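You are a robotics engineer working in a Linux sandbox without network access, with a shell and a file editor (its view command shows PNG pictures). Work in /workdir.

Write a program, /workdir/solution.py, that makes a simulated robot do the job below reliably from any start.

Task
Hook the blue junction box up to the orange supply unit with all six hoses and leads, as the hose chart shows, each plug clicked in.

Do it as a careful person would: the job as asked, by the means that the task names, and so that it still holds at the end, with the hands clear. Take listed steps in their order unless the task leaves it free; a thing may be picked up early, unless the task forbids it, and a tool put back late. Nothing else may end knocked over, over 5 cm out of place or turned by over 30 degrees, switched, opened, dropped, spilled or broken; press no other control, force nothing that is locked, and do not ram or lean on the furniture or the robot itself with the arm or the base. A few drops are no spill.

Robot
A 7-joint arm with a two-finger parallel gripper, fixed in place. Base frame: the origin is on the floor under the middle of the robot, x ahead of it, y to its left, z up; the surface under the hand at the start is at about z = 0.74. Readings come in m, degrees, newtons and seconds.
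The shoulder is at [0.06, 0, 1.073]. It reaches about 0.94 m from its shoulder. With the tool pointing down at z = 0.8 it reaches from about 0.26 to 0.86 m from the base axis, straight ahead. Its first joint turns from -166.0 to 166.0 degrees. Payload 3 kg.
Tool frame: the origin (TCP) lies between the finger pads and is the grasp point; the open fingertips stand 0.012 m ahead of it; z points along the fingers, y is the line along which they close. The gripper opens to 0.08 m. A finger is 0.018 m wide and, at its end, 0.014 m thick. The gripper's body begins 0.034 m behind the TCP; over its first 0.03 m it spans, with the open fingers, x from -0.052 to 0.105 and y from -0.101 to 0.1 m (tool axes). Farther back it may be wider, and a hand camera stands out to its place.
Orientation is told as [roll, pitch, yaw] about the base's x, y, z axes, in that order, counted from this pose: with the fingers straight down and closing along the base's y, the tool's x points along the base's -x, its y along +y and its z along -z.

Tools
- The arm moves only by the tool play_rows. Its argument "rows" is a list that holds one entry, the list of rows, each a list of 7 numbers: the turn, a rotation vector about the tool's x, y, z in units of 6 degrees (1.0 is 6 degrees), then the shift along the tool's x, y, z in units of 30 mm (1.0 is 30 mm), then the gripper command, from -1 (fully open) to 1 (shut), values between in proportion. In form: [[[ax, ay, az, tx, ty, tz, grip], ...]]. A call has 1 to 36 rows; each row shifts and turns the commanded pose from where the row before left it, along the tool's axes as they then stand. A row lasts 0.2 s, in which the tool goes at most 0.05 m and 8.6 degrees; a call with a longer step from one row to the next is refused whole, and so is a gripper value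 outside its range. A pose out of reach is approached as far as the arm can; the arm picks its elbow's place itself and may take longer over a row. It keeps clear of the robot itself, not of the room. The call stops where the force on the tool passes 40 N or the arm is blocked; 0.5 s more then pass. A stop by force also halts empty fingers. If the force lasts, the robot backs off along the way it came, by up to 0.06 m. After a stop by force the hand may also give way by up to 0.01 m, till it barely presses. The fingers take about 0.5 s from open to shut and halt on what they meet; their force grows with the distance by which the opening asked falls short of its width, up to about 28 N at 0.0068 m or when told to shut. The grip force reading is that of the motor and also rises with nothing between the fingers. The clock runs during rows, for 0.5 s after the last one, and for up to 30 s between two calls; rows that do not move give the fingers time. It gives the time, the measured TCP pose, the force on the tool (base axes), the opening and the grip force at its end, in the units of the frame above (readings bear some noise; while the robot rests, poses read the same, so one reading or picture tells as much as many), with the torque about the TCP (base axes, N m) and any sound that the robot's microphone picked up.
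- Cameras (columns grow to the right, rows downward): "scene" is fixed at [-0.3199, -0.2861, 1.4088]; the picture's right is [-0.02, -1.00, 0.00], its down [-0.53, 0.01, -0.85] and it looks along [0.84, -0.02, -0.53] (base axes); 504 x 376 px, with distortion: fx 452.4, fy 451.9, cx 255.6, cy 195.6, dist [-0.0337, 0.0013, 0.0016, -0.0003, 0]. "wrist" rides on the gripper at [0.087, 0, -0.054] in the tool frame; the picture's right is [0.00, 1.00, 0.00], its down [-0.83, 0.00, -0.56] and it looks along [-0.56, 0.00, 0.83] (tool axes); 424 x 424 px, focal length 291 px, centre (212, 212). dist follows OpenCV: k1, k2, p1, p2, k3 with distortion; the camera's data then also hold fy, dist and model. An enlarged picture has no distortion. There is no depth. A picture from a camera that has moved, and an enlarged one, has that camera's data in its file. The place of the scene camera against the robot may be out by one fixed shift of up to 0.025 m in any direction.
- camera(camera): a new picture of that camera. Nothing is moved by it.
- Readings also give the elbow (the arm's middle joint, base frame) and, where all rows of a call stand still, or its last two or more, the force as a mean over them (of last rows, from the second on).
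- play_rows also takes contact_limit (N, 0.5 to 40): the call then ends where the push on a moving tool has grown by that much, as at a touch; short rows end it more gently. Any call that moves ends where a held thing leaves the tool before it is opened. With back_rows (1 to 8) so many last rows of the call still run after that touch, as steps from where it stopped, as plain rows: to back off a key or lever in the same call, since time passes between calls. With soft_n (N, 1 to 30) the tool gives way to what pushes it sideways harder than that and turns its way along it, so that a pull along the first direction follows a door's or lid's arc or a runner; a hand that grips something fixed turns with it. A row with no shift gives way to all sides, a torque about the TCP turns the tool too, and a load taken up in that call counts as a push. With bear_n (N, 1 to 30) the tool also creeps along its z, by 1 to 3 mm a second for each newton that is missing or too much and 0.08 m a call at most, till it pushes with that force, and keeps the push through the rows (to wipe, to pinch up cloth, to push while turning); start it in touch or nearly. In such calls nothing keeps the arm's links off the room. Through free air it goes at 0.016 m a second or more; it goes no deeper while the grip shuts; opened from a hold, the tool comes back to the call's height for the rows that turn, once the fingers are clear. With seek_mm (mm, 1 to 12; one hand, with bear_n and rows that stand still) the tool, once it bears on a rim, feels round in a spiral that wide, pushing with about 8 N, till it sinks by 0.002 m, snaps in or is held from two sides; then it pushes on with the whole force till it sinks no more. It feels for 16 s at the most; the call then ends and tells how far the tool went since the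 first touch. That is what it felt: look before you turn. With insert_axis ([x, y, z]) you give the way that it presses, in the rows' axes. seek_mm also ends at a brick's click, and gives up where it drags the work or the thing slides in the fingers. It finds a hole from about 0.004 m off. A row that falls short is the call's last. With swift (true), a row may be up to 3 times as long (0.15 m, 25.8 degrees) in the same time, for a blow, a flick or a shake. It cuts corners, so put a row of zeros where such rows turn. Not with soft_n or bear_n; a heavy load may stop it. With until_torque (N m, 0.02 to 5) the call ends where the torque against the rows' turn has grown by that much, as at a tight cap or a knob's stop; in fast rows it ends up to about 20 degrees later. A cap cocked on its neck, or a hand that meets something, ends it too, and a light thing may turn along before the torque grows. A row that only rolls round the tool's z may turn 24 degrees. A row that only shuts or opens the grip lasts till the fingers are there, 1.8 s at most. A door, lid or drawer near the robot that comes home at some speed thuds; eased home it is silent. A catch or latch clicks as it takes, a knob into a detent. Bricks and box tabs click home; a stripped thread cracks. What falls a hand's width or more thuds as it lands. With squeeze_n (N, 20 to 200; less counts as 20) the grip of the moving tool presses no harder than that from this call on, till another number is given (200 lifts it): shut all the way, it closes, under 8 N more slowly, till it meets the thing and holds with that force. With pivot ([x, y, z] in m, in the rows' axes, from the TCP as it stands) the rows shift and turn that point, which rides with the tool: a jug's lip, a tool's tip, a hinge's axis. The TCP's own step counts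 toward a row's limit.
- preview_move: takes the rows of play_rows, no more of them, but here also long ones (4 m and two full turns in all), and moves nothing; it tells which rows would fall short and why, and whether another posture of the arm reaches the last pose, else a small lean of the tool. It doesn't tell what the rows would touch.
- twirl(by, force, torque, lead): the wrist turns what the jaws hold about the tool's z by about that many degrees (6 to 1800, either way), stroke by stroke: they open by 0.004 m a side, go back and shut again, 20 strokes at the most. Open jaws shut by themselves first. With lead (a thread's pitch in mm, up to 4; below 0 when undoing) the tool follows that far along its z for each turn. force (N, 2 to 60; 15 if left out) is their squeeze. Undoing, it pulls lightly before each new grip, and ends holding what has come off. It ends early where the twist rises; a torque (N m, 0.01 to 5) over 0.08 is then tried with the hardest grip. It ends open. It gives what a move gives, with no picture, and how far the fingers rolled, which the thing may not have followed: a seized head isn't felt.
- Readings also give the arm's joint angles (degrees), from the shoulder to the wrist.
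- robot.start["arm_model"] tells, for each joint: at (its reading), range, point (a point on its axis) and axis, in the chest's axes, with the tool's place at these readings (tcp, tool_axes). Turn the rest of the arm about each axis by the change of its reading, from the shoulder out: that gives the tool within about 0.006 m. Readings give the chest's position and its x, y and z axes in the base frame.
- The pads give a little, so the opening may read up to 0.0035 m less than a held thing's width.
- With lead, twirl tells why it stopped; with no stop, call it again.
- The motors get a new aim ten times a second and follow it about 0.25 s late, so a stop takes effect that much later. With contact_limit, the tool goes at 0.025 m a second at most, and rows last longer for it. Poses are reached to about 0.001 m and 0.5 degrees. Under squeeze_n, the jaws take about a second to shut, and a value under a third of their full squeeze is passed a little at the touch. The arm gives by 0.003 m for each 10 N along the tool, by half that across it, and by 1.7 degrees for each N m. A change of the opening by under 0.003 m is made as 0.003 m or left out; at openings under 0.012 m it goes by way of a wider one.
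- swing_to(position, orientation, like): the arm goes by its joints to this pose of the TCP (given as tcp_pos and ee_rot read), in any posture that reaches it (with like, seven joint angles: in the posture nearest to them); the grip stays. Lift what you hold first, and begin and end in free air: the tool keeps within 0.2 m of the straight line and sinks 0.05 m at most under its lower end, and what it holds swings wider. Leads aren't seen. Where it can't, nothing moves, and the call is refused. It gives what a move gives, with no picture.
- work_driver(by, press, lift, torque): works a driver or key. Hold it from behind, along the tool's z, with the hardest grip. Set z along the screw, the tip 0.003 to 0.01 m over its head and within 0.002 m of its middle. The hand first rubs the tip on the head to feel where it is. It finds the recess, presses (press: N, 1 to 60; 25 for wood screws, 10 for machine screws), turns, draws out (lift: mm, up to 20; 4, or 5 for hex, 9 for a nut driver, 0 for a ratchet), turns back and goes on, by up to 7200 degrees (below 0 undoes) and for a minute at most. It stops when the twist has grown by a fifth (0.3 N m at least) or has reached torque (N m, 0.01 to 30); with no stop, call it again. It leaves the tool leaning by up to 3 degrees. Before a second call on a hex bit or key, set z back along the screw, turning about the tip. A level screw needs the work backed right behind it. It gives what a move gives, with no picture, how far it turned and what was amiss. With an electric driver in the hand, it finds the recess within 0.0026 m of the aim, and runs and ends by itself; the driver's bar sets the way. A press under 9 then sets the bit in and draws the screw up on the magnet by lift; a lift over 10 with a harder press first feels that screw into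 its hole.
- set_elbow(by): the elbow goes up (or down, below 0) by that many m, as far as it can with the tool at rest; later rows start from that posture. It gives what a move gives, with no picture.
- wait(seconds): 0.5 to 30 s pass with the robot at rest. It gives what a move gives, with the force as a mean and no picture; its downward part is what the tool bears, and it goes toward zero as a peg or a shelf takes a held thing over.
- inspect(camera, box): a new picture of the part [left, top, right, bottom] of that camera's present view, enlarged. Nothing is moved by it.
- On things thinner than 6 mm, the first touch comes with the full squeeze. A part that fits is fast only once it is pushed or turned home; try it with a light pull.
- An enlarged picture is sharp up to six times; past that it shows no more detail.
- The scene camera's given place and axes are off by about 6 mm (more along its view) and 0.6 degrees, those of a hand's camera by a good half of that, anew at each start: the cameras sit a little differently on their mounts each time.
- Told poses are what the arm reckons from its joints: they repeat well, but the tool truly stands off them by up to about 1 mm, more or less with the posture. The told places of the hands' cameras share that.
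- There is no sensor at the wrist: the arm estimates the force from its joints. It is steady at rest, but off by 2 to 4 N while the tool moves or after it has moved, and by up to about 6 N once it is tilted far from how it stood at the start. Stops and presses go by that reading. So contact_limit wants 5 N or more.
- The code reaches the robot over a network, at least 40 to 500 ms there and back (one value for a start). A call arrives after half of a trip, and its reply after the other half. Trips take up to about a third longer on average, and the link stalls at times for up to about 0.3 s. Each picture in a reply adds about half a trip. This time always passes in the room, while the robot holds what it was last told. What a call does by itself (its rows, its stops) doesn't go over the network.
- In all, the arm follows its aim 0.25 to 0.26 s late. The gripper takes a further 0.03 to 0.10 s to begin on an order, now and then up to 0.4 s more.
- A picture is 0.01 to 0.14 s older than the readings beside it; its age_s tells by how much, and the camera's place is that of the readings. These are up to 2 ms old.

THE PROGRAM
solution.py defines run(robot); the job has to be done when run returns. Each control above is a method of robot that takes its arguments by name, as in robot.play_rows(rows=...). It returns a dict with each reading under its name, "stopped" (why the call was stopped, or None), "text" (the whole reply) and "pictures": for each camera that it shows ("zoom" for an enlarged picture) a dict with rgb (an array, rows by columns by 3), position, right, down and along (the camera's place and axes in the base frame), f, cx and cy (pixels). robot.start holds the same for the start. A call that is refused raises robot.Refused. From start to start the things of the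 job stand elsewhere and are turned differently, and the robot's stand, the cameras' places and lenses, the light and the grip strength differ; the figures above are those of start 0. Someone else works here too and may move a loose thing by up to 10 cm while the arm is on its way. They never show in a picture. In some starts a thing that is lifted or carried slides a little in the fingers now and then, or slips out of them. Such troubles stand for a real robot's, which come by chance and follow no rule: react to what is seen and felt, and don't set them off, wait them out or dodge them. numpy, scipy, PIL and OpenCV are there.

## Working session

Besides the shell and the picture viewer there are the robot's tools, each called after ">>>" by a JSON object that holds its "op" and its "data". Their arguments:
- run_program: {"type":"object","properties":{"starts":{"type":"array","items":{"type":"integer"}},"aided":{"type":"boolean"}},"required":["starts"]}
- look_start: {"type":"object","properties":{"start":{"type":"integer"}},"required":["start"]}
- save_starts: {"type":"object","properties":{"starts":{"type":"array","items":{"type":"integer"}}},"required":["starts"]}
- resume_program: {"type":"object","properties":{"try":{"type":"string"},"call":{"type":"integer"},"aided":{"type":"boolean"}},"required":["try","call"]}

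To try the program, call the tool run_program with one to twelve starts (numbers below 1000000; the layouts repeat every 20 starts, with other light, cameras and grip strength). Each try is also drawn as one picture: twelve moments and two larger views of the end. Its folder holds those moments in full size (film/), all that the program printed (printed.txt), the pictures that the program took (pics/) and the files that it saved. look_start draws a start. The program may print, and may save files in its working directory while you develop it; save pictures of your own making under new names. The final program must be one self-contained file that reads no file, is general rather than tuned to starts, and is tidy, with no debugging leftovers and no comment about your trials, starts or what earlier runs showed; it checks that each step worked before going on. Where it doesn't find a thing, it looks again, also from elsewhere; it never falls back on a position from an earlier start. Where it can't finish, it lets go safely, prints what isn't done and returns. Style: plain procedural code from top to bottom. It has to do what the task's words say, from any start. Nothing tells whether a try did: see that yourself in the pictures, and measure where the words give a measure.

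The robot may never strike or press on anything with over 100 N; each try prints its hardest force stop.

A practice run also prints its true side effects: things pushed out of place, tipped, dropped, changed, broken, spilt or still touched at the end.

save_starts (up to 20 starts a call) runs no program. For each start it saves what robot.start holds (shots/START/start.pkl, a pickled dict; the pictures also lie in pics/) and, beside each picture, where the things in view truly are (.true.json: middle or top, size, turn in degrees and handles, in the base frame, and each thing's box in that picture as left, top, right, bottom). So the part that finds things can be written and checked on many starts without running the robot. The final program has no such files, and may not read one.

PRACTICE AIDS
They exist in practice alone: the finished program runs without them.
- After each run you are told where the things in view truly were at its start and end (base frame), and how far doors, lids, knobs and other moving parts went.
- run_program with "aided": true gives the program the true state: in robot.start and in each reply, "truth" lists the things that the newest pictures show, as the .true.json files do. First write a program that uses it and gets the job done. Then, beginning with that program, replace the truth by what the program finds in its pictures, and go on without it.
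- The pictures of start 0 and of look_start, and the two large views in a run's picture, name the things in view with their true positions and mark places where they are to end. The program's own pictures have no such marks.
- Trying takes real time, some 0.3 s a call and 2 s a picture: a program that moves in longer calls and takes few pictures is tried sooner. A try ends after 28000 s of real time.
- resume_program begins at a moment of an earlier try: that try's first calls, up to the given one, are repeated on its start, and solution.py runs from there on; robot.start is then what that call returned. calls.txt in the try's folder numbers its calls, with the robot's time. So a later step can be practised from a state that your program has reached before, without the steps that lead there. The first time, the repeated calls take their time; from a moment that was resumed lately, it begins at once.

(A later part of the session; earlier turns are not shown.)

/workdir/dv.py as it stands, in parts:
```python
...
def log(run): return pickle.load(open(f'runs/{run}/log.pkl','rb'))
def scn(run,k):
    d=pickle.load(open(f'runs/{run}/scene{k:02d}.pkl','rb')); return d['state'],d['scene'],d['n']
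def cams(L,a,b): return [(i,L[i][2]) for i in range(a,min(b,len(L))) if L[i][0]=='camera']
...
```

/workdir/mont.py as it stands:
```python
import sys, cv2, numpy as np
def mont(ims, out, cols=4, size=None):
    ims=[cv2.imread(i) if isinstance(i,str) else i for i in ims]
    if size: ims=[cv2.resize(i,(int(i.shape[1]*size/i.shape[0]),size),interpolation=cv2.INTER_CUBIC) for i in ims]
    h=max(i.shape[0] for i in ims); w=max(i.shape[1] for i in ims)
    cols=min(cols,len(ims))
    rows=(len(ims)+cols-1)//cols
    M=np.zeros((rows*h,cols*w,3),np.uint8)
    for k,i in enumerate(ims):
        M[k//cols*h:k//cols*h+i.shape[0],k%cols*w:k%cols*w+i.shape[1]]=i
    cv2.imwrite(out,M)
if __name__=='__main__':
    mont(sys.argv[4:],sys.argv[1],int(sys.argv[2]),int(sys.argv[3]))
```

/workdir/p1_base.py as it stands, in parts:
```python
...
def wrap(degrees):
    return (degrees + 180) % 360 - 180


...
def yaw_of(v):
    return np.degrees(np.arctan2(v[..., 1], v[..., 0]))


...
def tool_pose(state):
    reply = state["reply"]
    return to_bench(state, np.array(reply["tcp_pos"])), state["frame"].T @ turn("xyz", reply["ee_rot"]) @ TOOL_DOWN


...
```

View /workdir/v/m.png

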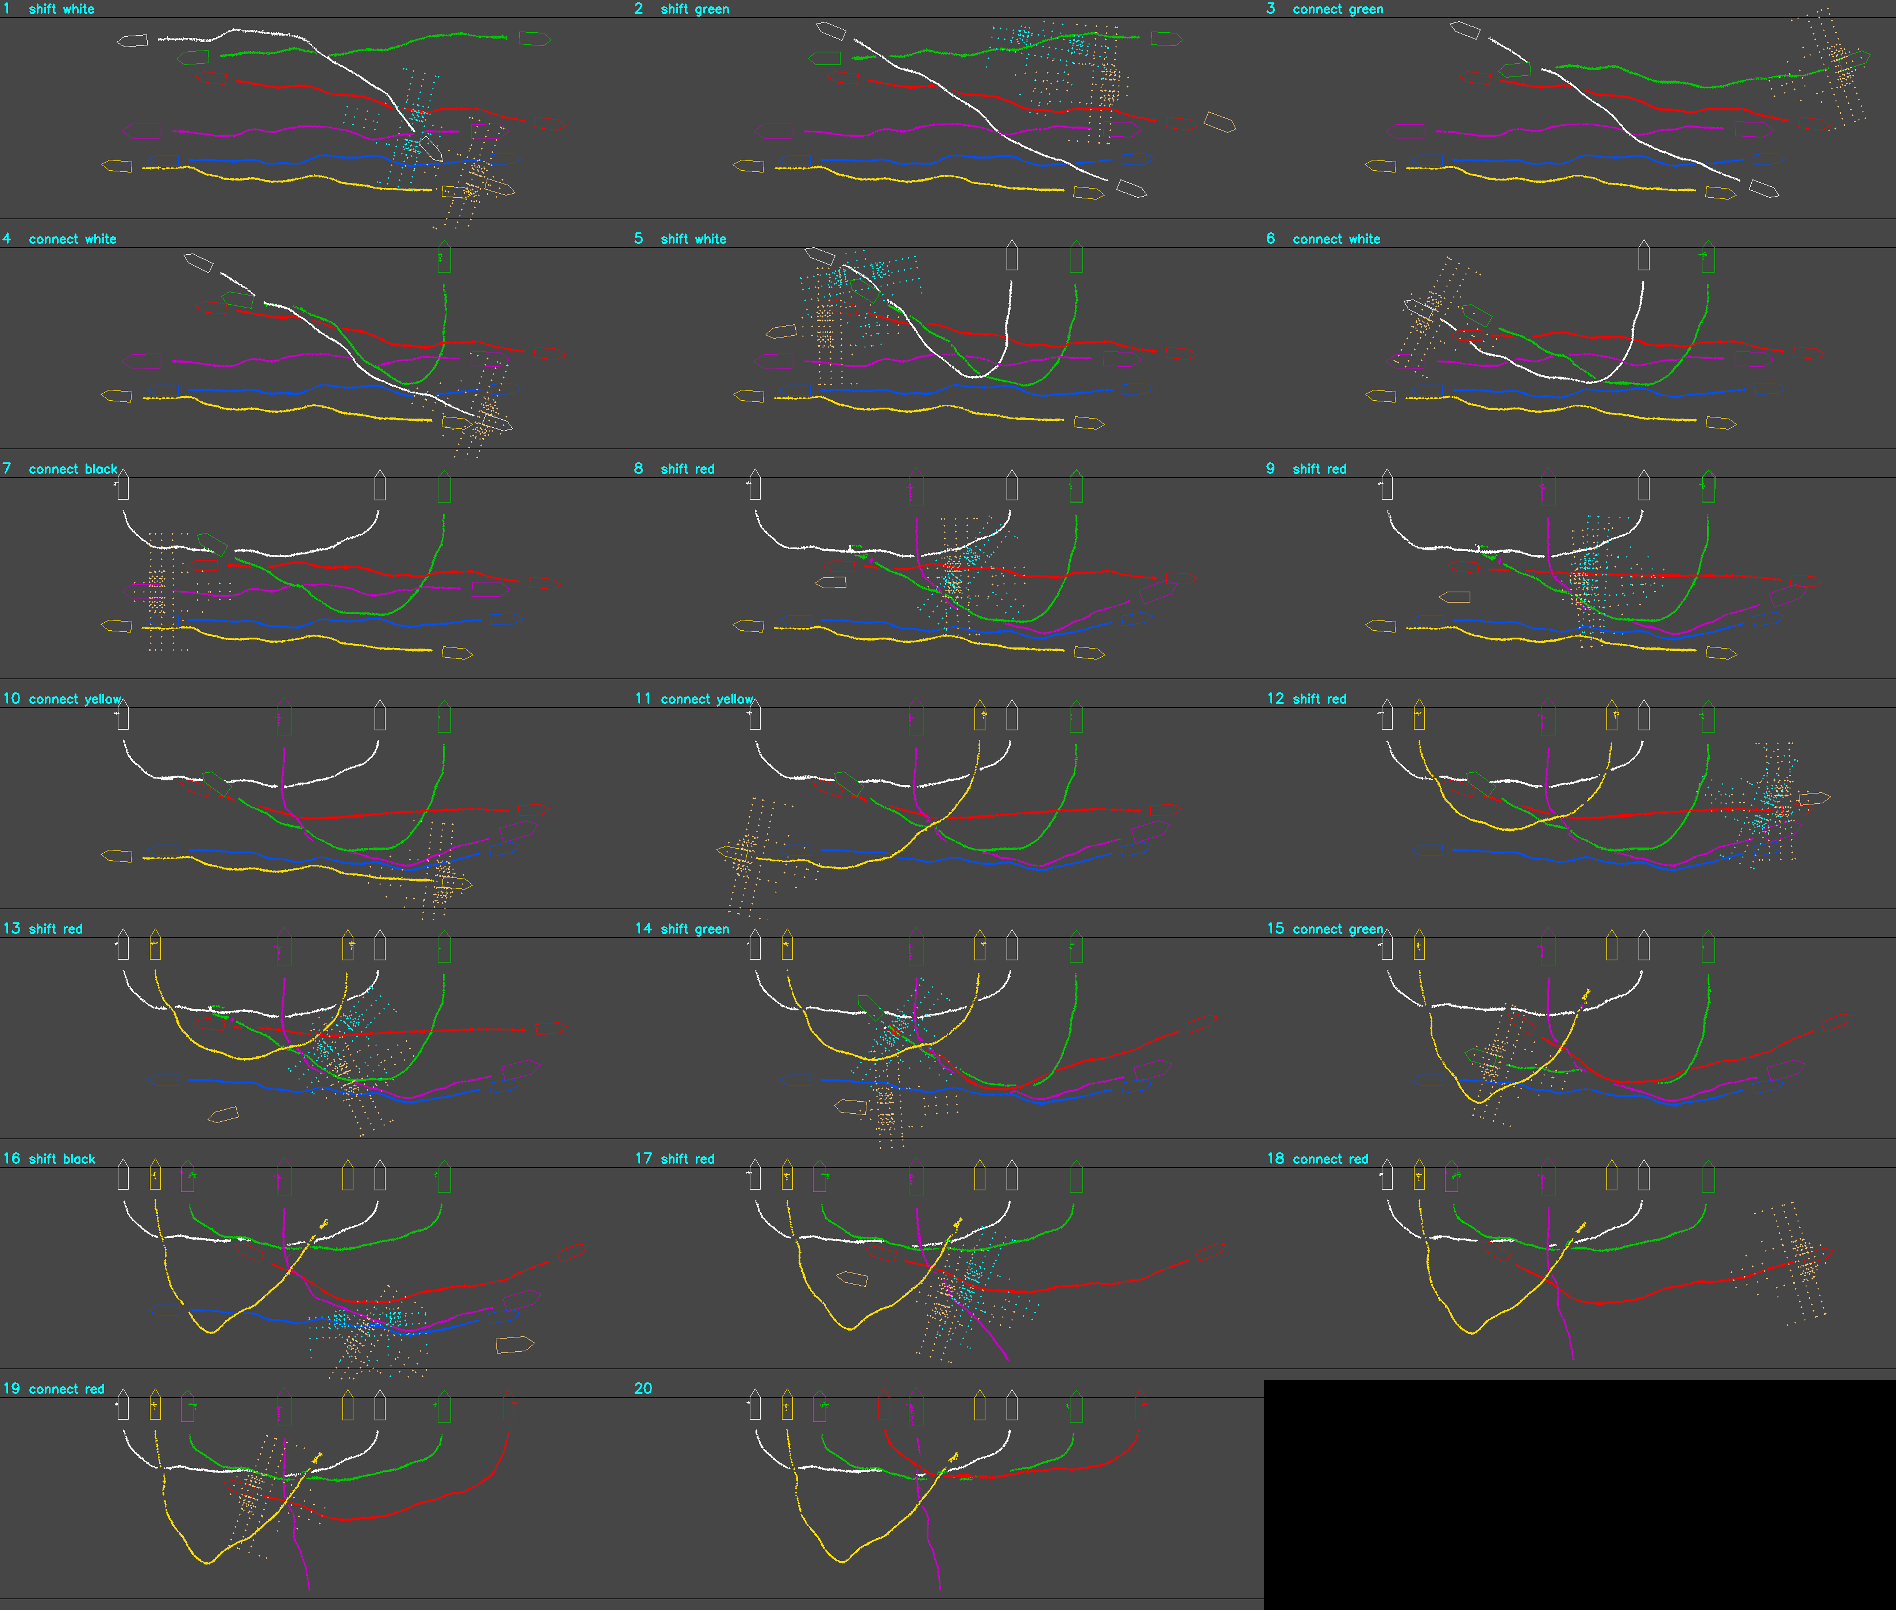

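```bash
cd /workdir && python3 mont.py v/m.png 3 230 $(for k in 01 02 03 04 05 06 07 08 09 10 12 14 16 20 30; do echo runs/014_start20/top$k.png; done) $(for k in 01 03 05 07 09 11; do echo runs/014_start2/top$k.png; done)
cat > st2.py <<'E'
# predicted vs actual plug pose after shifts
import sys,glob,re
from dv import *
np.set_printoptions(precision=3)
num=lambda s:[float(x) for x in re.findall(r'-?\d+\.?\d*(?:e-?\d+)?',s)]
rows=[]
for f in sorted(glob.glob(f'runs/{sys.argv[1]}_*/notes.txt')):
    run=f.split('/')[1]; L=open(f).read().split('--- step ')[1:]
    for blk in L:
        k=int(blk.split()[0]); m=re.search(r'shift (\w+) .*step=(\d+).*skew=(\S+) tilt=(\S+) flip=(\S+).* to \[(.*?)\] (\S+)',blk)
        if not m or k>=len(L): continue
        t=re.findall(r'target (\w+) (\w+) \[(.*?)\]',blk)[-1]; p0=np.array(t[2].split(),float); g=np.array(m[6].split(),float)
        gap=re.search(r'pinch (\S+)',blk); st,sc,_=scn(run,k+1); P=[p['pose'] for p in sc['plugs'] if p['colour']==m[1]]
        if not P or not gap: rows.append((int(m[2]),f'{run[9:]:3}{k:3} {m[1]:6} step {m[2]} no result')); continue
        q=min(P,key=lambda p:np.linalg.norm(p[:2]-g[:2])); ns=sum(c==m[1] for n,c in st['seated'])
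        rows.append((int(m[2]),f'{run[9:]:3}{k:3} {m[1]:6} s{ns} step {m[2]:2} skew {m[3]:3} flip {m[5]:3} gap {float(gap[1])*1000:4.1f} cmd d=({(g[0]-p0[0])*1000:4.0f},{(g[1]-p0[1])*1000*np.sign(p0[1]):4.0f}) turn {wrap(g[3]-p0[3])*np.sign(p0[1]):4.0f} | got ({(q[0]-p0[0])*1000:4.0f},{(q[1]-p0[1])*1000*np.sign(p0[1]):4.0f}) {wrap(q[3]-p0[3])*np.sign(p0[1]):4.0f}'))
for r in sorted(rows): print(r[1])
E
python3 st2.py 014
```

```text
12   8 red    s1 step 6  skew 0   flip 0   gap  6.4 cmd d=(  28,  -1) turn   -7 | got (  28,  -1)   -5
2   19 green  s0 step 6  skew -20 flip 180 gap  9.0 cmd d=( -17,  45) turn    2 | got ( -14,  46)   -2
2   22 red    s1 step 6  skew 35  flip 0   gap  5.0 cmd d=(-104,  23) turn   24 | got (-105,  24)   27
20   2 white  s0 step 6  skew -35 flip 180 gap  5.3 cmd d=( -35,  46) turn    9 | got ( -35,  48)    6
27   6 red    s0 step 6  skew 0   flip 0   gap  7.9 cmd d=( -47,  -6) turn    9 | got (  -7,   4)   -3
27   8 red    s1 step 6  skew -35 flip 180 gap  5.0 cmd d=( -57,  12) turn   12 | got ( -56,  16)   13
3    1 white  s0 step 6  skew 35  flip 0   gap  4.7 cmd d=( -60, 122) turn  -30 | got ( -64, 122)  -27
12  15 blue   s1 step 7  skew 0   flip 0   gap  4.6 cmd d=(  22,  15) turn   -5 | got (  23,  14)   -3
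18  13 green  s1 step 7  skew -48 flip 0   gap  5.1 cmd d=(-118,  45) turn   26 | got (-115,  47)   27
2    5 red    s0 step 7  skew 48  flip 180 gap  5.0 cmd d=(-105, -28) turn   21 | got (-100, -27)   19
2   27 black  s1 step 7  skew 20  flip 0   gap 10.1 cmd d=(  51,  42) turn   -9 | got (  35,  17)    1
27   4 green  s0 step 7  skew 48  flip 180 gap  5.0 cmd d=(-113, 110) turn   29 | got (-114, 117)   28
27  11 green  s0 step 7  skew 48  flip 0   gap  5.0 cmd d=(-133,  15) turn   27 | got (-136,  17)   29
3   12 red    s0 step 7  skew -20 flip 0   gap  4.8 cmd d=(  20,  30) turn   -5 | got (  21,  32)   -2
5    5 green  s0 step 7  skew -48 flip 180 gap  5.0 cmd d=( -76,  75) turn   -2 | got ( -74,  75)    1
12   5 green  s1 step 8  skew -58 flip 0   gap  5.1 cmd d=(-257,  -4) turn   55 | got (-143,   8)   54
15   4 red    s0 step 8  skew -20 flip 0   gap  5.0 cmd d=(-175,  67) turn   37 | got (-173,  68)   38
15  11 green  s0 step 8  skew -48 flip 180 gap  4.7 cmd d=(-105,  31) turn   18 | got ( -94,  33)   16
18   2 white  s1 step 8  skew -48 flip 0   gap  4.8 cmd d=(-129,  21) turn   27 | got (-129,  18)   27
3   14 green  s1 step 8  skew 0   flip 0   gap  4.8 cmd d=(-184,  37) turn   40 | got ( -95,  41)   28
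5   10 red    s1 step 8  skew -35 flip 180 gap  5.0 cmd d=( -62,  17) turn   13 | got ( -59,  18)   12
12   3 green  s0 step 9  skew -65 flip 180 gap  4.8 cmd d=( -97,  -6) turn   18 | got ( -98,   7)   17
18   7 green  s0 step 9  skew 58  flip 0   gap  5.1 cmd d=( -72, 105) turn    9 | got ( -68, 104)    6
20  21 green  s0 step 9  skew 48  flip 0   gap  5.3 cmd d=( -82,  -1) turn   15 | got ( -74,  -1)    9
20  30 green  s1 step 9  skew -35 flip 0   gap  5.3 cmd d=( -92,  68) turn   21 | got (-102,  72)   26
3    5 white  s1 step 9  skew -48 flip 0   gap  4.9 cmd d=(-141,  67) turn   31 | got ( -91,  58)   -5
5    4 green  s0 step 9  skew 58  flip 180 gap  5.0 cmd d=( -97,  -7) turn   19 | got ( -95,   1)   17
15   8 green  s0 step 10 skew 65  flip 180 gap  5.0 cmd d=(-130,  38) turn   22 | got (-129,  44)   21
2   25 black  s1 step 10 skew -58 flip 180 gap  7.3 cmd d=(  15,  44) turn   -1 | got (   5,  42)    7
15   1 black  s0 step 11 skew -58 flip 0   gap  7.7 cmd d=(-170,  43) turn   32 | got (-172,  41)   36
27   5 red    s0 step 11 skew -65 flip 0   gap  5.0 cmd d=(-139,  40) turn   24 | got (-153,  40)   34
5    8 blue   s0 step 11 skew 0   flip 0   gap  5.2 cmd d=(  13,  30) turn   -2 | got (  14,  29)   -1
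5   12 black  s1 step 11 skew 0   flip 0   gap  7.2 cmd d=(  24,  11) turn   -4 | got (  21,  13)   -1
20  24 red    s0 step 12 skew -20 flip 180 gap  5.5 cmd d=( -72,  75) turn   10 | got ( -74,  73)   12
12  12 green  s1 step 14 skew 0   flip 0   gap  4.6 cmd d=( -38,  91) turn    8 | got ( -46,  83)   16
15  13 blue   s0 step 18 skew 0   flip 180 gap  5.0 cmd d=( -60,   8) turn    9 | got ( -10,  16)   -6
3   17 red    s0 step 18 skew 0   flip 0   gap  4.8 cmd d=( -45,  51) turn    5 | got (   8,  29)  -16
18   9 green  s1 step 19 skew -20 flip 0   gap  4.8 cmd d=(-153,   4) turn   24 | got ( -20,  42)    0
18  18 red    s1 step 20 skew 0   flip 0   gap  5.1 cmd d=( -96,  27) turn   11 | got ( 119,-477)  -62
15  17 blue   step 21 no result
18  17 red    s1 step 22 skew 0   flip 0   gap  4.6 cmd d=( -98,  -5) turn   15 | got (   4, -20)   -6
3    2 green  s0 step 22 skew 65  flip 0   gap  4.4 cmd d=(-151,  93) turn   17 | got ( -30,  97)  -23
15  16 blue   s1 step 23 skew 35  flip 0   gap  6.2 cmd d=( -92,  54) turn   10 | got (  -3,  -2)    5
3    8 red    s0 step 23 skew -35 flip 0   gap  5.1 cmd d=( -30,  15) turn    3 | got (   0,  13)   -5
3    9 red    s0 step 23 skew 0   flip 0   gap  4.9 cmd d=( -54,  15) turn    6 | got (  19,   7)  -13
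3   13 red    s0 step 24 skew -48 flip 0   gap  4.9 cmd d=(-164, -24) turn   21 | got (   6,-653) -153
18  14 red    s1 step 25 skew -20 flip 0   gap  5.5 cmd d=( -72,   3) turn    8 | got (   7, -14)  -12
20  28 green  s1 step 25 skew -20 flip 0   gap  5.3 cmd d=(-206, -29) turn   37 | got ( -77, -95)  -14
18  16 red    s1 step 26 skew 0   flip 0   gap  5.1 cmd d=( -73,   5) turn    9 | got (   2, -13)   -4
2   24 blue   s0 step 26 skew 65  flip 180 gap  4.8 cmd d=( -30,  15) turn    3 | got (  14,  15)  -10
2   21 red    s1 step 27 skew -48 flip 180 gap  5.0 cmd d=(-144,  31) turn   17 | got ( -45,   4)  -11
12  10 green  s1 step 30 skew 0   flip 0   gap  4.8 cmd d=( -61, -61) turn   12 | got (  -9, -66)  -14
15   2 red    s0 step 30 skew -35 flip 0   gap  5.0 cmd d=(-178,  65) turn   15 | got (   6,  16)  -36
3   16 black  step 30 no result
```

View /workdir/v/m.png

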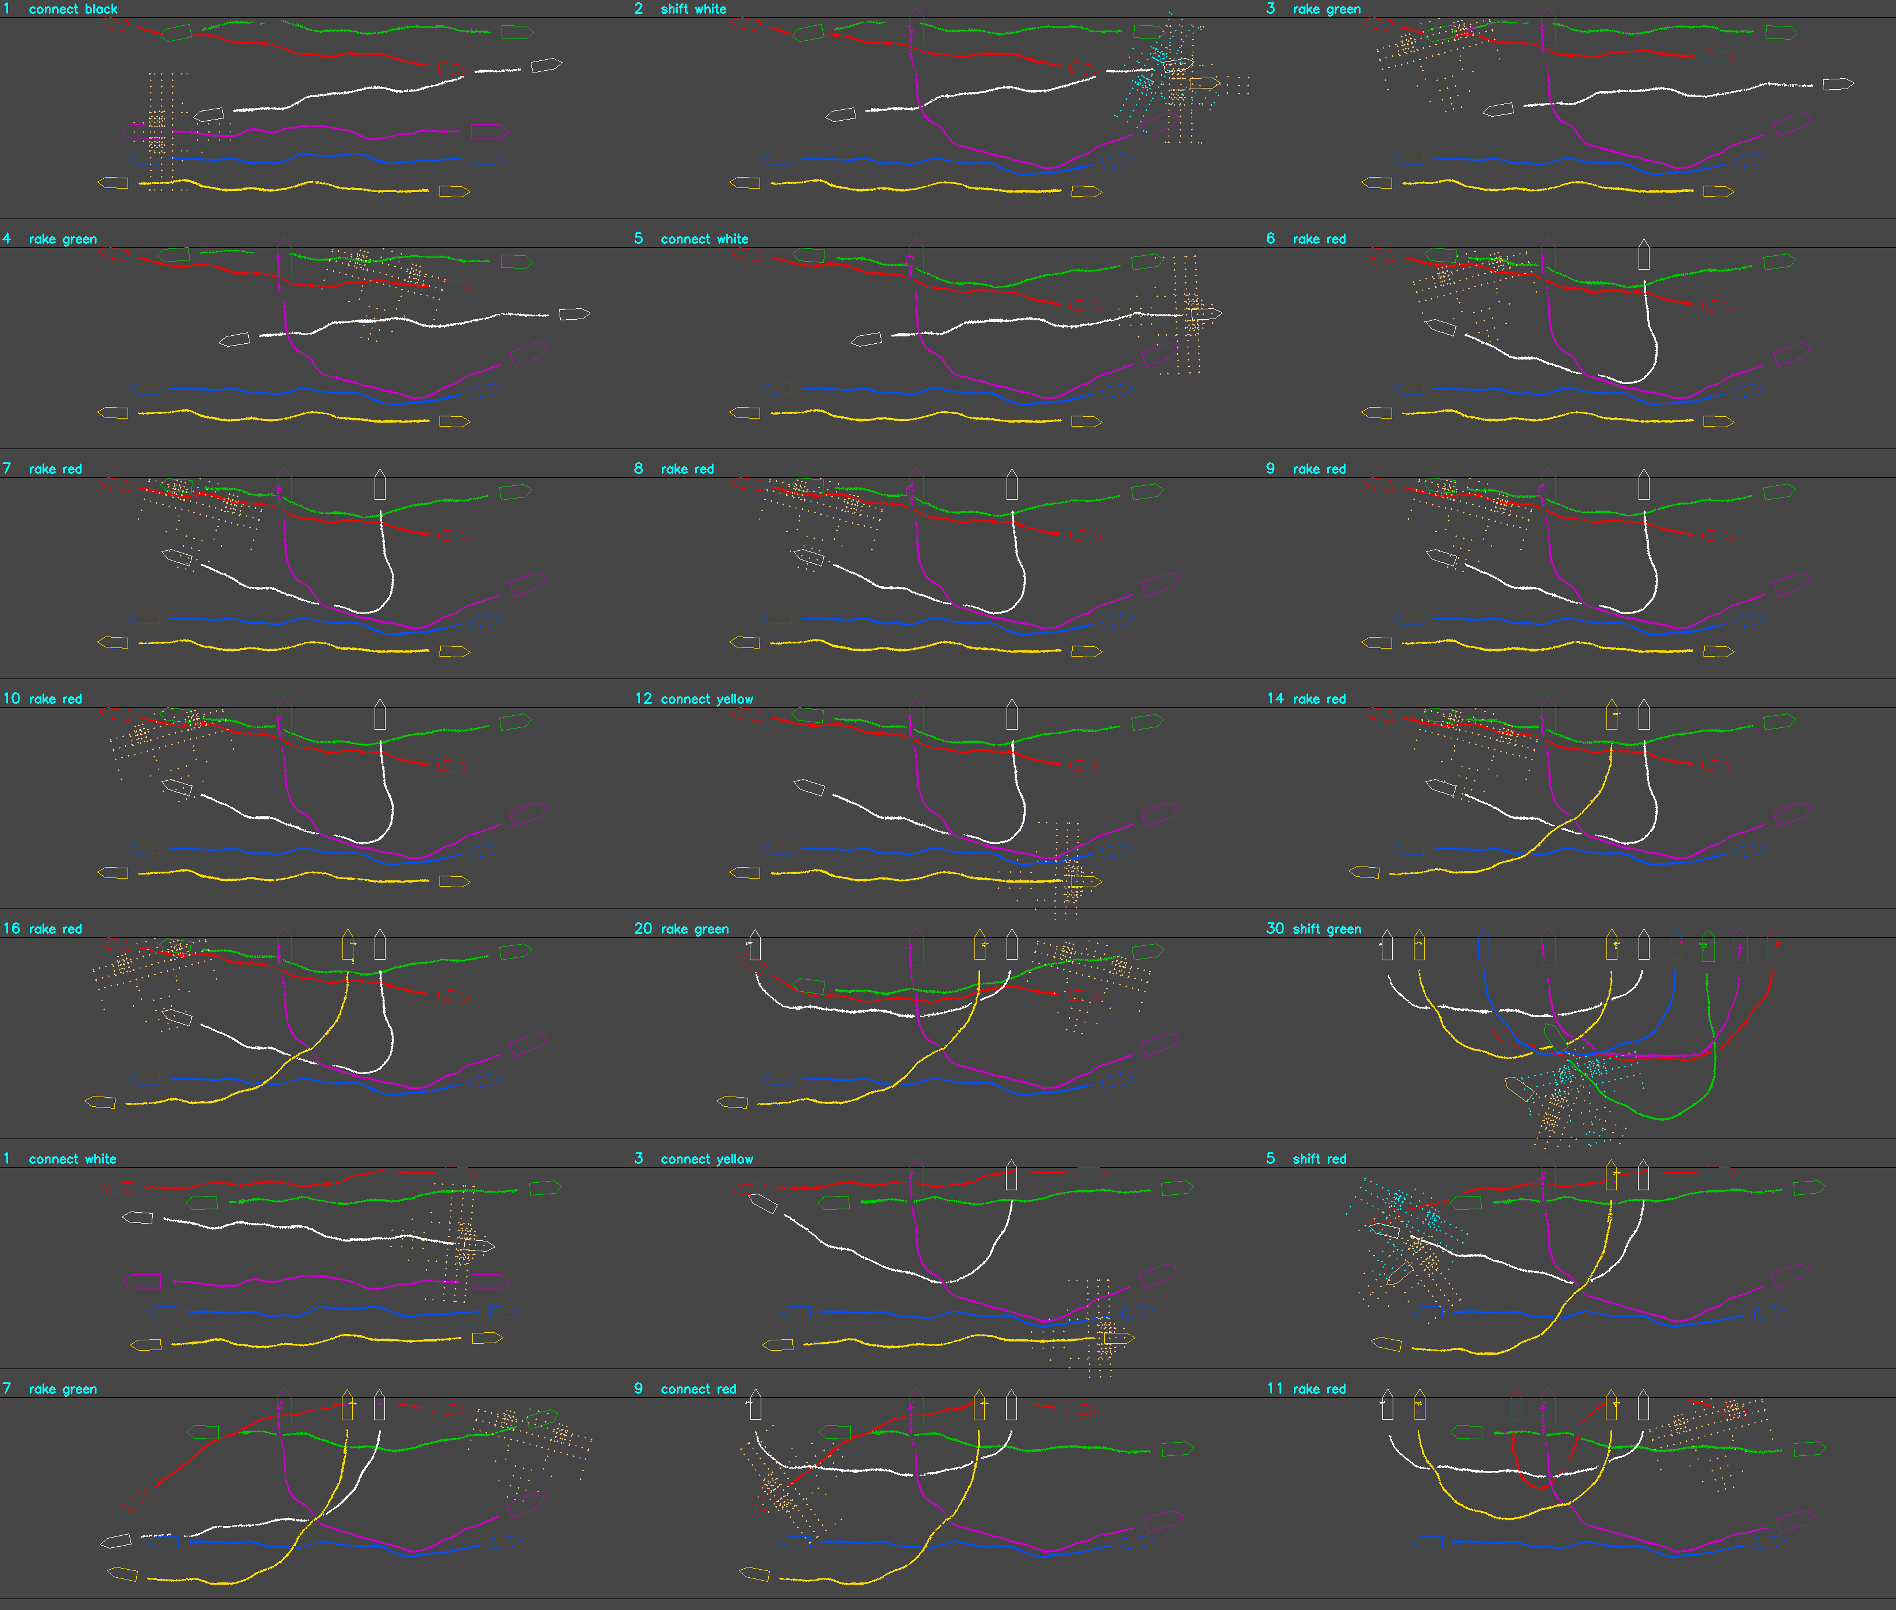

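```bash
cd /workdir && python3 mont.py v/m.png 3 230 $(for k in 13 14 16 17 18 19; do echo runs/014_start18/top$k.png; done) $(for k in 01 02 03 04 05 13 14 16 17; do echo runs/014_start15/top$k.png; done); for s in 12 15 18; do grep -h -B4 'passed its limit' runs/014_start$s/notes.txt | grep -e 'passed' -e shift -e connect -e rake | cut -c1-100; done; grep -h -e STOP -e REFUSED -e HEARD runs/014_*/notes.txt | grep -v -e 'as was asked' -e 'it sank' | cut -c1-130 | sed 's/STOP [0-9]*//; s/HEARD [0-9]*//; s/row [0-9]*//' | sort | uniq -c | sort -rn | head
```

```text
  shift green cost=0.628 step=8 p=[-0.046  0.189  0.018] yaw=12.03 skew=-58 tilt=25 flip=0 opening=0
  STOP 173 play_rows stopped in row 18: the force on the tool passed its limit at 47 N (the readings
  shift red cost=3.62 step=30 p=[-0.084 -0.074  0.014] yaw=27.55 skew=-35 tilt=8 flip=0 opening=0.03
  STOP 73 play_rows stopped in row 1: the force on the tool passed its limit at 40 N (the readings a
  shift green cost=1.467 step=10 p=[-0.05   0.198  0.016] yaw=339.5 skew=65 tilt=25 flip=180 opening
  STOP 273 play_rows stopped in row 4: the force on the tool passed its limit at 56 N (the readings 
  shift green cost=0.5163 step=8 p=[-0.073 -0.189  0.018] yaw=25.48 skew=-48 tilt=25 flip=180 openin
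  STOP 363 play_rows stopped in row 4: the force on the tool passed its limit at 46 N (the readings 
  shift blue cost=2.73 step=23 p=[-0.165  0.033  0.043] yaw=6.79 skew=35 tilt=25 flip=0 opening=0.03
  STOP 544 play_rows stopped in row 5: the force on the tool passed its limit at 51 N (the readings 
  shift red cost=3.325 step=20 p=[-0.175 -0.05   0.015] yaw=63.31 skew=0 tilt=16 flip=0 opening=0.01
  STOP 585 play_rows stopped in row 5: the force on the tool passed its limit at 54 N (the readings 
  STOP 586 swing_to the force on the tool passed its limit at 45 N (the readings are from after the 
  STOP 587 play_rows stopped in row 2: the force on the tool passed its limit at 61 N (the readings 
      1    thud, thud
      1    thud
      1    swing_to the force on the tool passed its limit at 45 N (the readings are from after the stop); the commanded pose is n
      1    pop
      1    play_rows stopped in : the held thing left the tool; the commanded pose is now the measured one [1.9, -2.5, 0.0] [
      1    play_rows stopped in : the held thing left the tool; the commanded pose is now the measured one [0.4, 0.4, -1.8] [
      1    play_rows stopped in : the force on the tool passed its limit at 64 N (the readings are from after the stop); the 
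      1    play_rows stopped in : the force on the tool passed its limit at 61 N (the readings are from after the stop); the 
      1    play_rows stopped in : the force on the tool passed its limit at 59 N (the readings are from after the stop); the 
      1    play_rows stopped in : the force on the tool passed its limit at 56 N (the readings are from after the stop); the 
```

View /workdir/v/m.png

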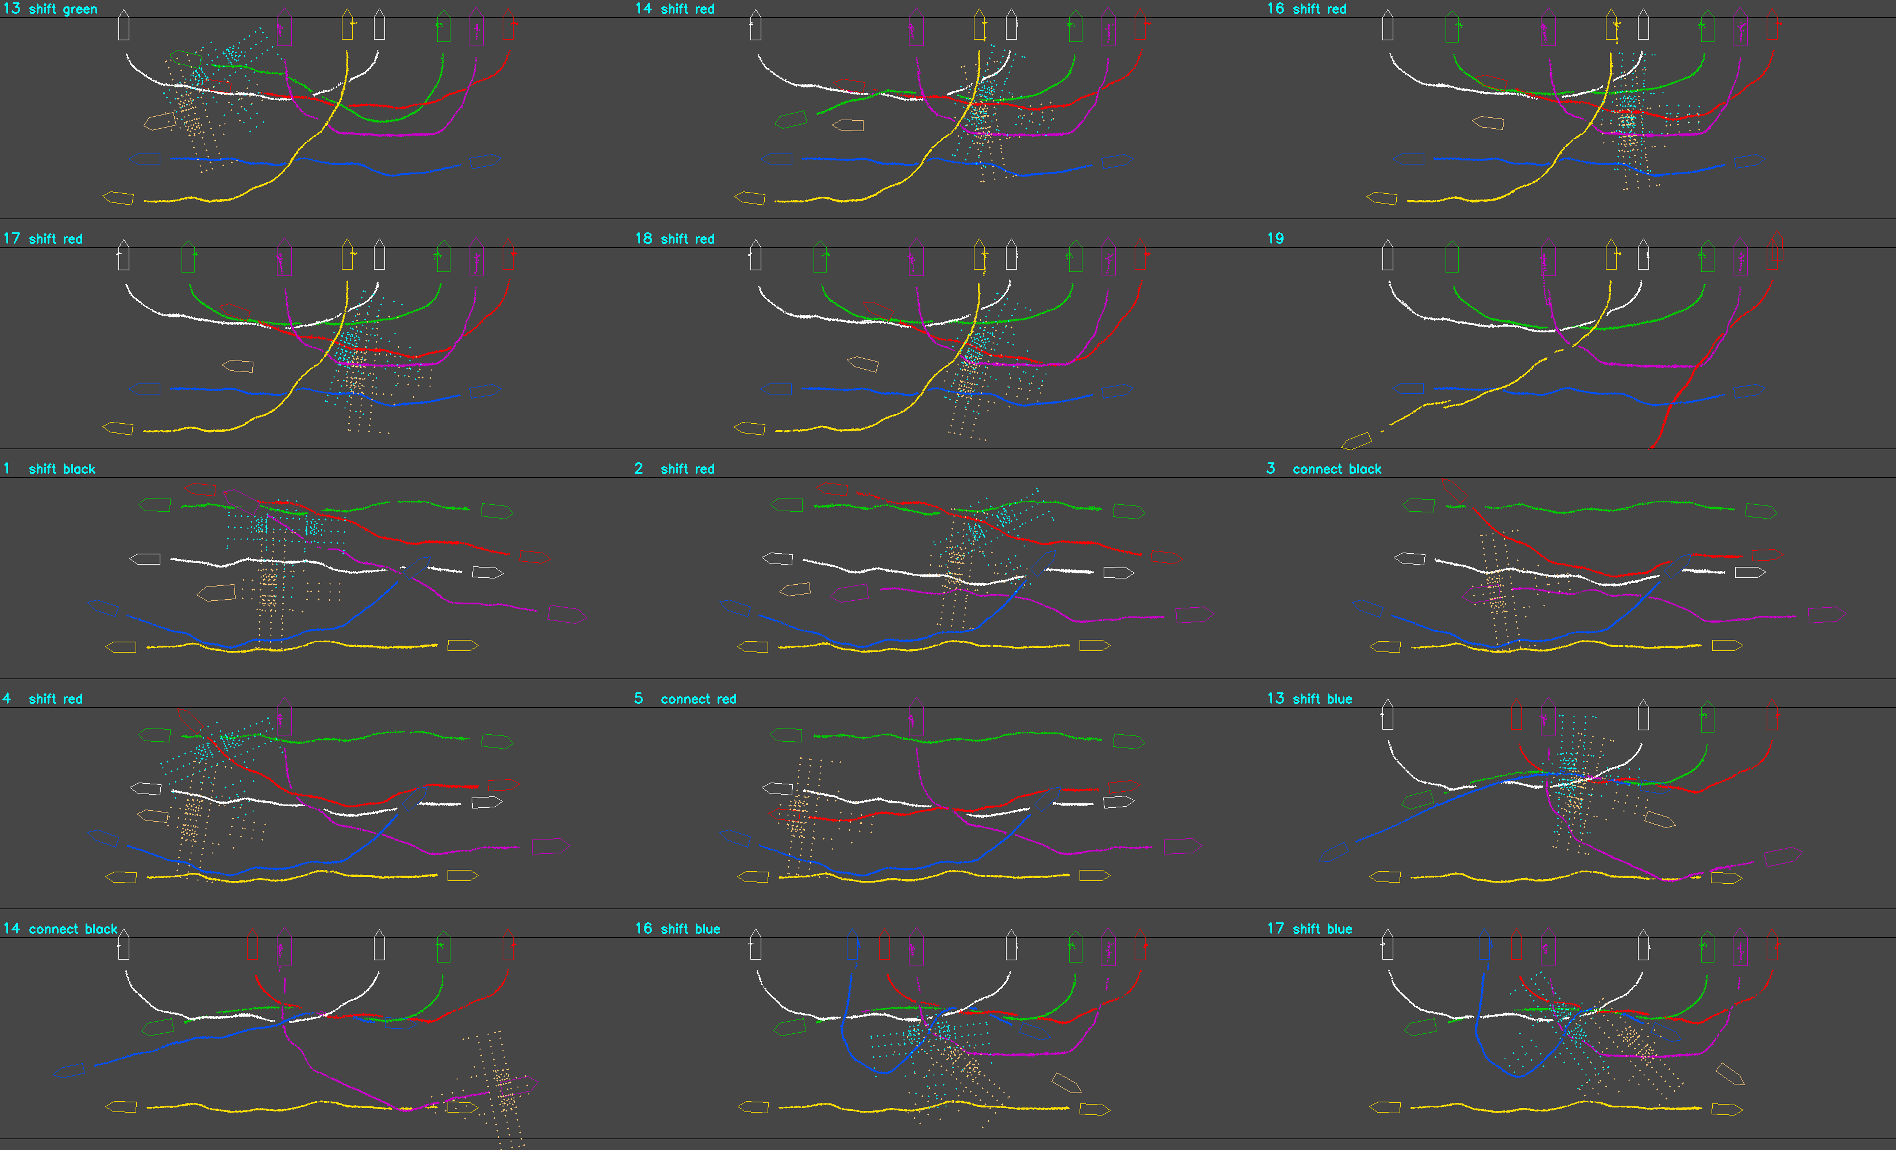

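```bash
cd /workdir && cat > calls.py <<'E'
import sys
from dv import *
np.set_printoptions(precision=3)
run=sys.argv[1]; L=log(run); st,_,_=scn(run,1)
for a in sys.argv[2:]:
  a,b=map(int,a.split('-'))
  for i in range(a,b+1):
    n,k,r=L[i]
    if isinstance(r,str) or 'tcp_pos' not in r: print(i,n); continue
    st['reply']=r; p,ax=tool_pose(st)
    print(i,n,len(k['rows'][0]) if 'rows' in k else '',{q:v for q,v in k.items() if q in('contact_limit','seek_mm')},p,'yaw %.0f'%(yaw_of(ax[:,1])-90),'gap',r['finger_gap'],r['contact_force'],str(r['stopped'] or '')[:75],r.get('heard',''))
  print()
E
python3 calls.py 014_start15 69-75 268-275 360-364 541-545; python3 calls.py 014_start18 581-589;  python3 calls.py 014_start12 171-175
```

```text
69 play_rows 2 {} [-0.088 -0.074  0.22 ] yaw 28 gap 0.0375 [0.3, 0.6, 0.0]  
70 play_rows 4 {} [-0.088 -0.074  0.073] yaw 28 gap 0.0375 [0.0, 0.2, 1.1]  
71 play_rows 2 {} [-0.084 -0.075  0.035] yaw 27 gap 0.0375 [-0.8, -0.4, 2.1]  
72 play_rows 6 {'contact_limit': 8} [-0.083 -0.075  0.015] yaw 27 gap 0.0375 [-0.7, -1.2, 4.2]  
73 play_rows 2 {} [-0.083 -0.075  0.015] yaw 27 gap 0.005 [-1.2, -0.8, 3.4] stopped in row 1: the force on the tool passed its limit at 40 N (the readi 
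74 play_rows 9 {} [-0.158 -0.015  0.057] yaw 83 gap 0.005 [-0.2, -0.3, -0.2]  
75 play_rows 1 {} [-0.158 -0.014  0.038] yaw 83 gap 0.005 [-0.8, 0.9, 0.7]  

268 play_rows 8 {} [-0.141  0.242  0.055] yaw -63 gap 0.005 [3.8, -2.5, -2.0]  
269 play_rows 1 {} [-0.141  0.242  0.039] yaw -63 gap 0.005 [1.8, -2.4, 2.0]  
270 play_rows 6 {'contact_limit': 8} [-0.14   0.243  0.018] yaw -63 gap 0.005 [4.3, -2.9, 4.1]  
271 play_rows 2 {} [-0.139  0.242  0.02 ] yaw -64 gap 0.0164 [4.1, 1.2, 2.0]  
272 play_rows 2 {} [-0.141  0.243  0.056] yaw -63 gap 0.0167 [2.2, -2.3, -1.7]  
273 play_rows 4 {} [-0.137  0.242  0.178] yaw -63 gap 0.013 [-0.9, 0.9, 1.6] stopped in row 4: the force on the tool passed its limit at 56 N (the readi 
274 play_rows 2 {} [-0.136  0.242  0.179] yaw -63 gap 0.08 [-0.1, 1.3, 0.1]  
275 play_rows 17 {} [-0.099  0.268  0.251] yaw -0 gap 0.08 [-1.2, 0.7, -1.5]  

360 play_rows 6 {'contact_limit': 8} [-0.15  -0.232  0.017] yaw 53 gap 0.0047 [6.7, 5.9, 4.9]  
361 play_rows 2 {} [-0.147 -0.231  0.019] yaw 53 gap 0.0158 [6.2, 0.5, 4.2]  
362 play_rows 2 {} [-0.151 -0.232  0.055] yaw 53 gap 0.0164 [6.6, 4.2, -1.8]  
363 play_rows 4 {} [-0.143 -0.231  0.174] yaw 52 gap 0.013 [-1.0, 2.0, -0.8] stopped in row 4: the force on the tool passed its limit at 46 N (the readi 
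364 play_rows 2 {} [-0.142 -0.23   0.174] yaw 53 gap 0.0797 [0.2, 1.2, 1.1]  

541 play_rows 2 {} [-0.163  0.033  0.064] yaw 7 gap 0.0375 [-1.3, 1.1, 1.3]  
542 play_rows 6 {'contact_limit': 8} [-0.163  0.033  0.043] yaw 7 gap 0.0375 [-0.1, 1.2, 2.1]  
543 play_rows 2 {} [-0.164  0.033  0.043] yaw 7 gap 0.0062 [-2.0, 1.1, 2.1]  
544 play_rows 7 {} [-0.168  0.018  0.059] yaw -12 gap 0.0062 [3.8, 2.5, 1.3] stopped in row 5: the force on the tool passed its limit at 51 N (the readi 
545 play_rows 2 {} [-0.168  0.017  0.059] yaw -13 gap 0.0183 [-0.4, 1.5, 1.0]  

581 play_rows 2 {} [-0.226 -0.037  0.017] yaw 77 gap 0.0169 [-0.5, 3.2, 1.7]  
582 play_rows 2 {} [-0.226 -0.036  0.056] yaw 77 gap 0.0172 [0.7, 2.5, -2.3]  
583 play_rows 4 {} [-0.226 -0.038  0.218] yaw 77 gap 0.0178 [5.3, 3.6, -9.1]  
584 play_rows 2 {} [-0.226 -0.038  0.216] yaw 77 gap 0.0801 [-1.5, 2.5, -2.8]  
585 play_rows 15 {} [-0.236  0.027  0.216] yaw 54 gap 0.0801 [9.1, 1.2, -8.0] stopped in row 5: the force on the tool passed its limit at 54 N (the readi 
586 swing_to  {} [-0.23   0.053  0.197] yaw 40 gap 0.0801 [20.1, -5.4, -11.2] the force on the tool passed its limit at 45 N (the readings are from after 
587 play_rows 9 {} [-0.233  0.064  0.199] yaw 36 gap 0.0801 [8.9, -3.0, -6.3] stopped in row 2: the force on the tool passed its limit at 61 N (the readi 
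588 camera
589 play_rows 8 {} [-0.289  0.003  0.26 ] yaw 0 gap 0.0801 [1.1, 4.3, -3.1]  

171 play_rows 6 {'contact_limit': 8} [-0.046  0.19   0.019] yaw 12 gap 0.0669 [1.6, -0.8, -0.4]  
172 play_rows 2 {} [-0.046  0.19   0.019] yaw 12 gap 0.0051 [0.0, -1.3, -0.3]  
173 play_rows 18 {} [-0.179  0.194  0.063] yaw -249 gap 0.0048 [12.2, 5.2, 0.3] stopped in row 18: the force on the tool passed its limit at 47 N (the read 
174 play_rows 2 {} [-0.176  0.194  0.064] yaw -249 gap 0.0169 [0.6, 3.2, 0.2]  
175 play_rows 2 {} [-0.182  0.194  0.101] yaw -249 gap 0.0169 [1.1, 3.7, 0.1]  
```

```bash
cd /workdir && python3 - <<'E'
from dv import *
L=log('014_start18'); ims=[r['pictures']['wrist']['rgb'][:,:,::-1] for i,r in cams(L,586,596)][:3]
import glob
fs=sorted(glob.glob('runs/014_start18/film/*')); print(fs)
ims+= [cv2.imread(f) for f in fs[3:9]]
mont(ims,'v/m.png',3,424)
E
```

```text
['runs/014_start18/film/00_0s.png', 'runs/014_start18/film/01_54s.png', 'runs/014_start18/film/02_92s.png', 'runs/014_start18/film/03_151s.png', 'runs/014_start18/film/04_243s.png', 'runs/014_start18/film/05_334s.png', 'runs/014_start18/film/06_518s.png', 'runs/014_start18/film/07_678s.png', 'runs/014_start18/film/08_841s.png', 'runs/014_start18/film/09_1038s.png', 'runs/014_start18/film/10_1214s.png', 'runs/014_start18/film/11_1491s.png']
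```

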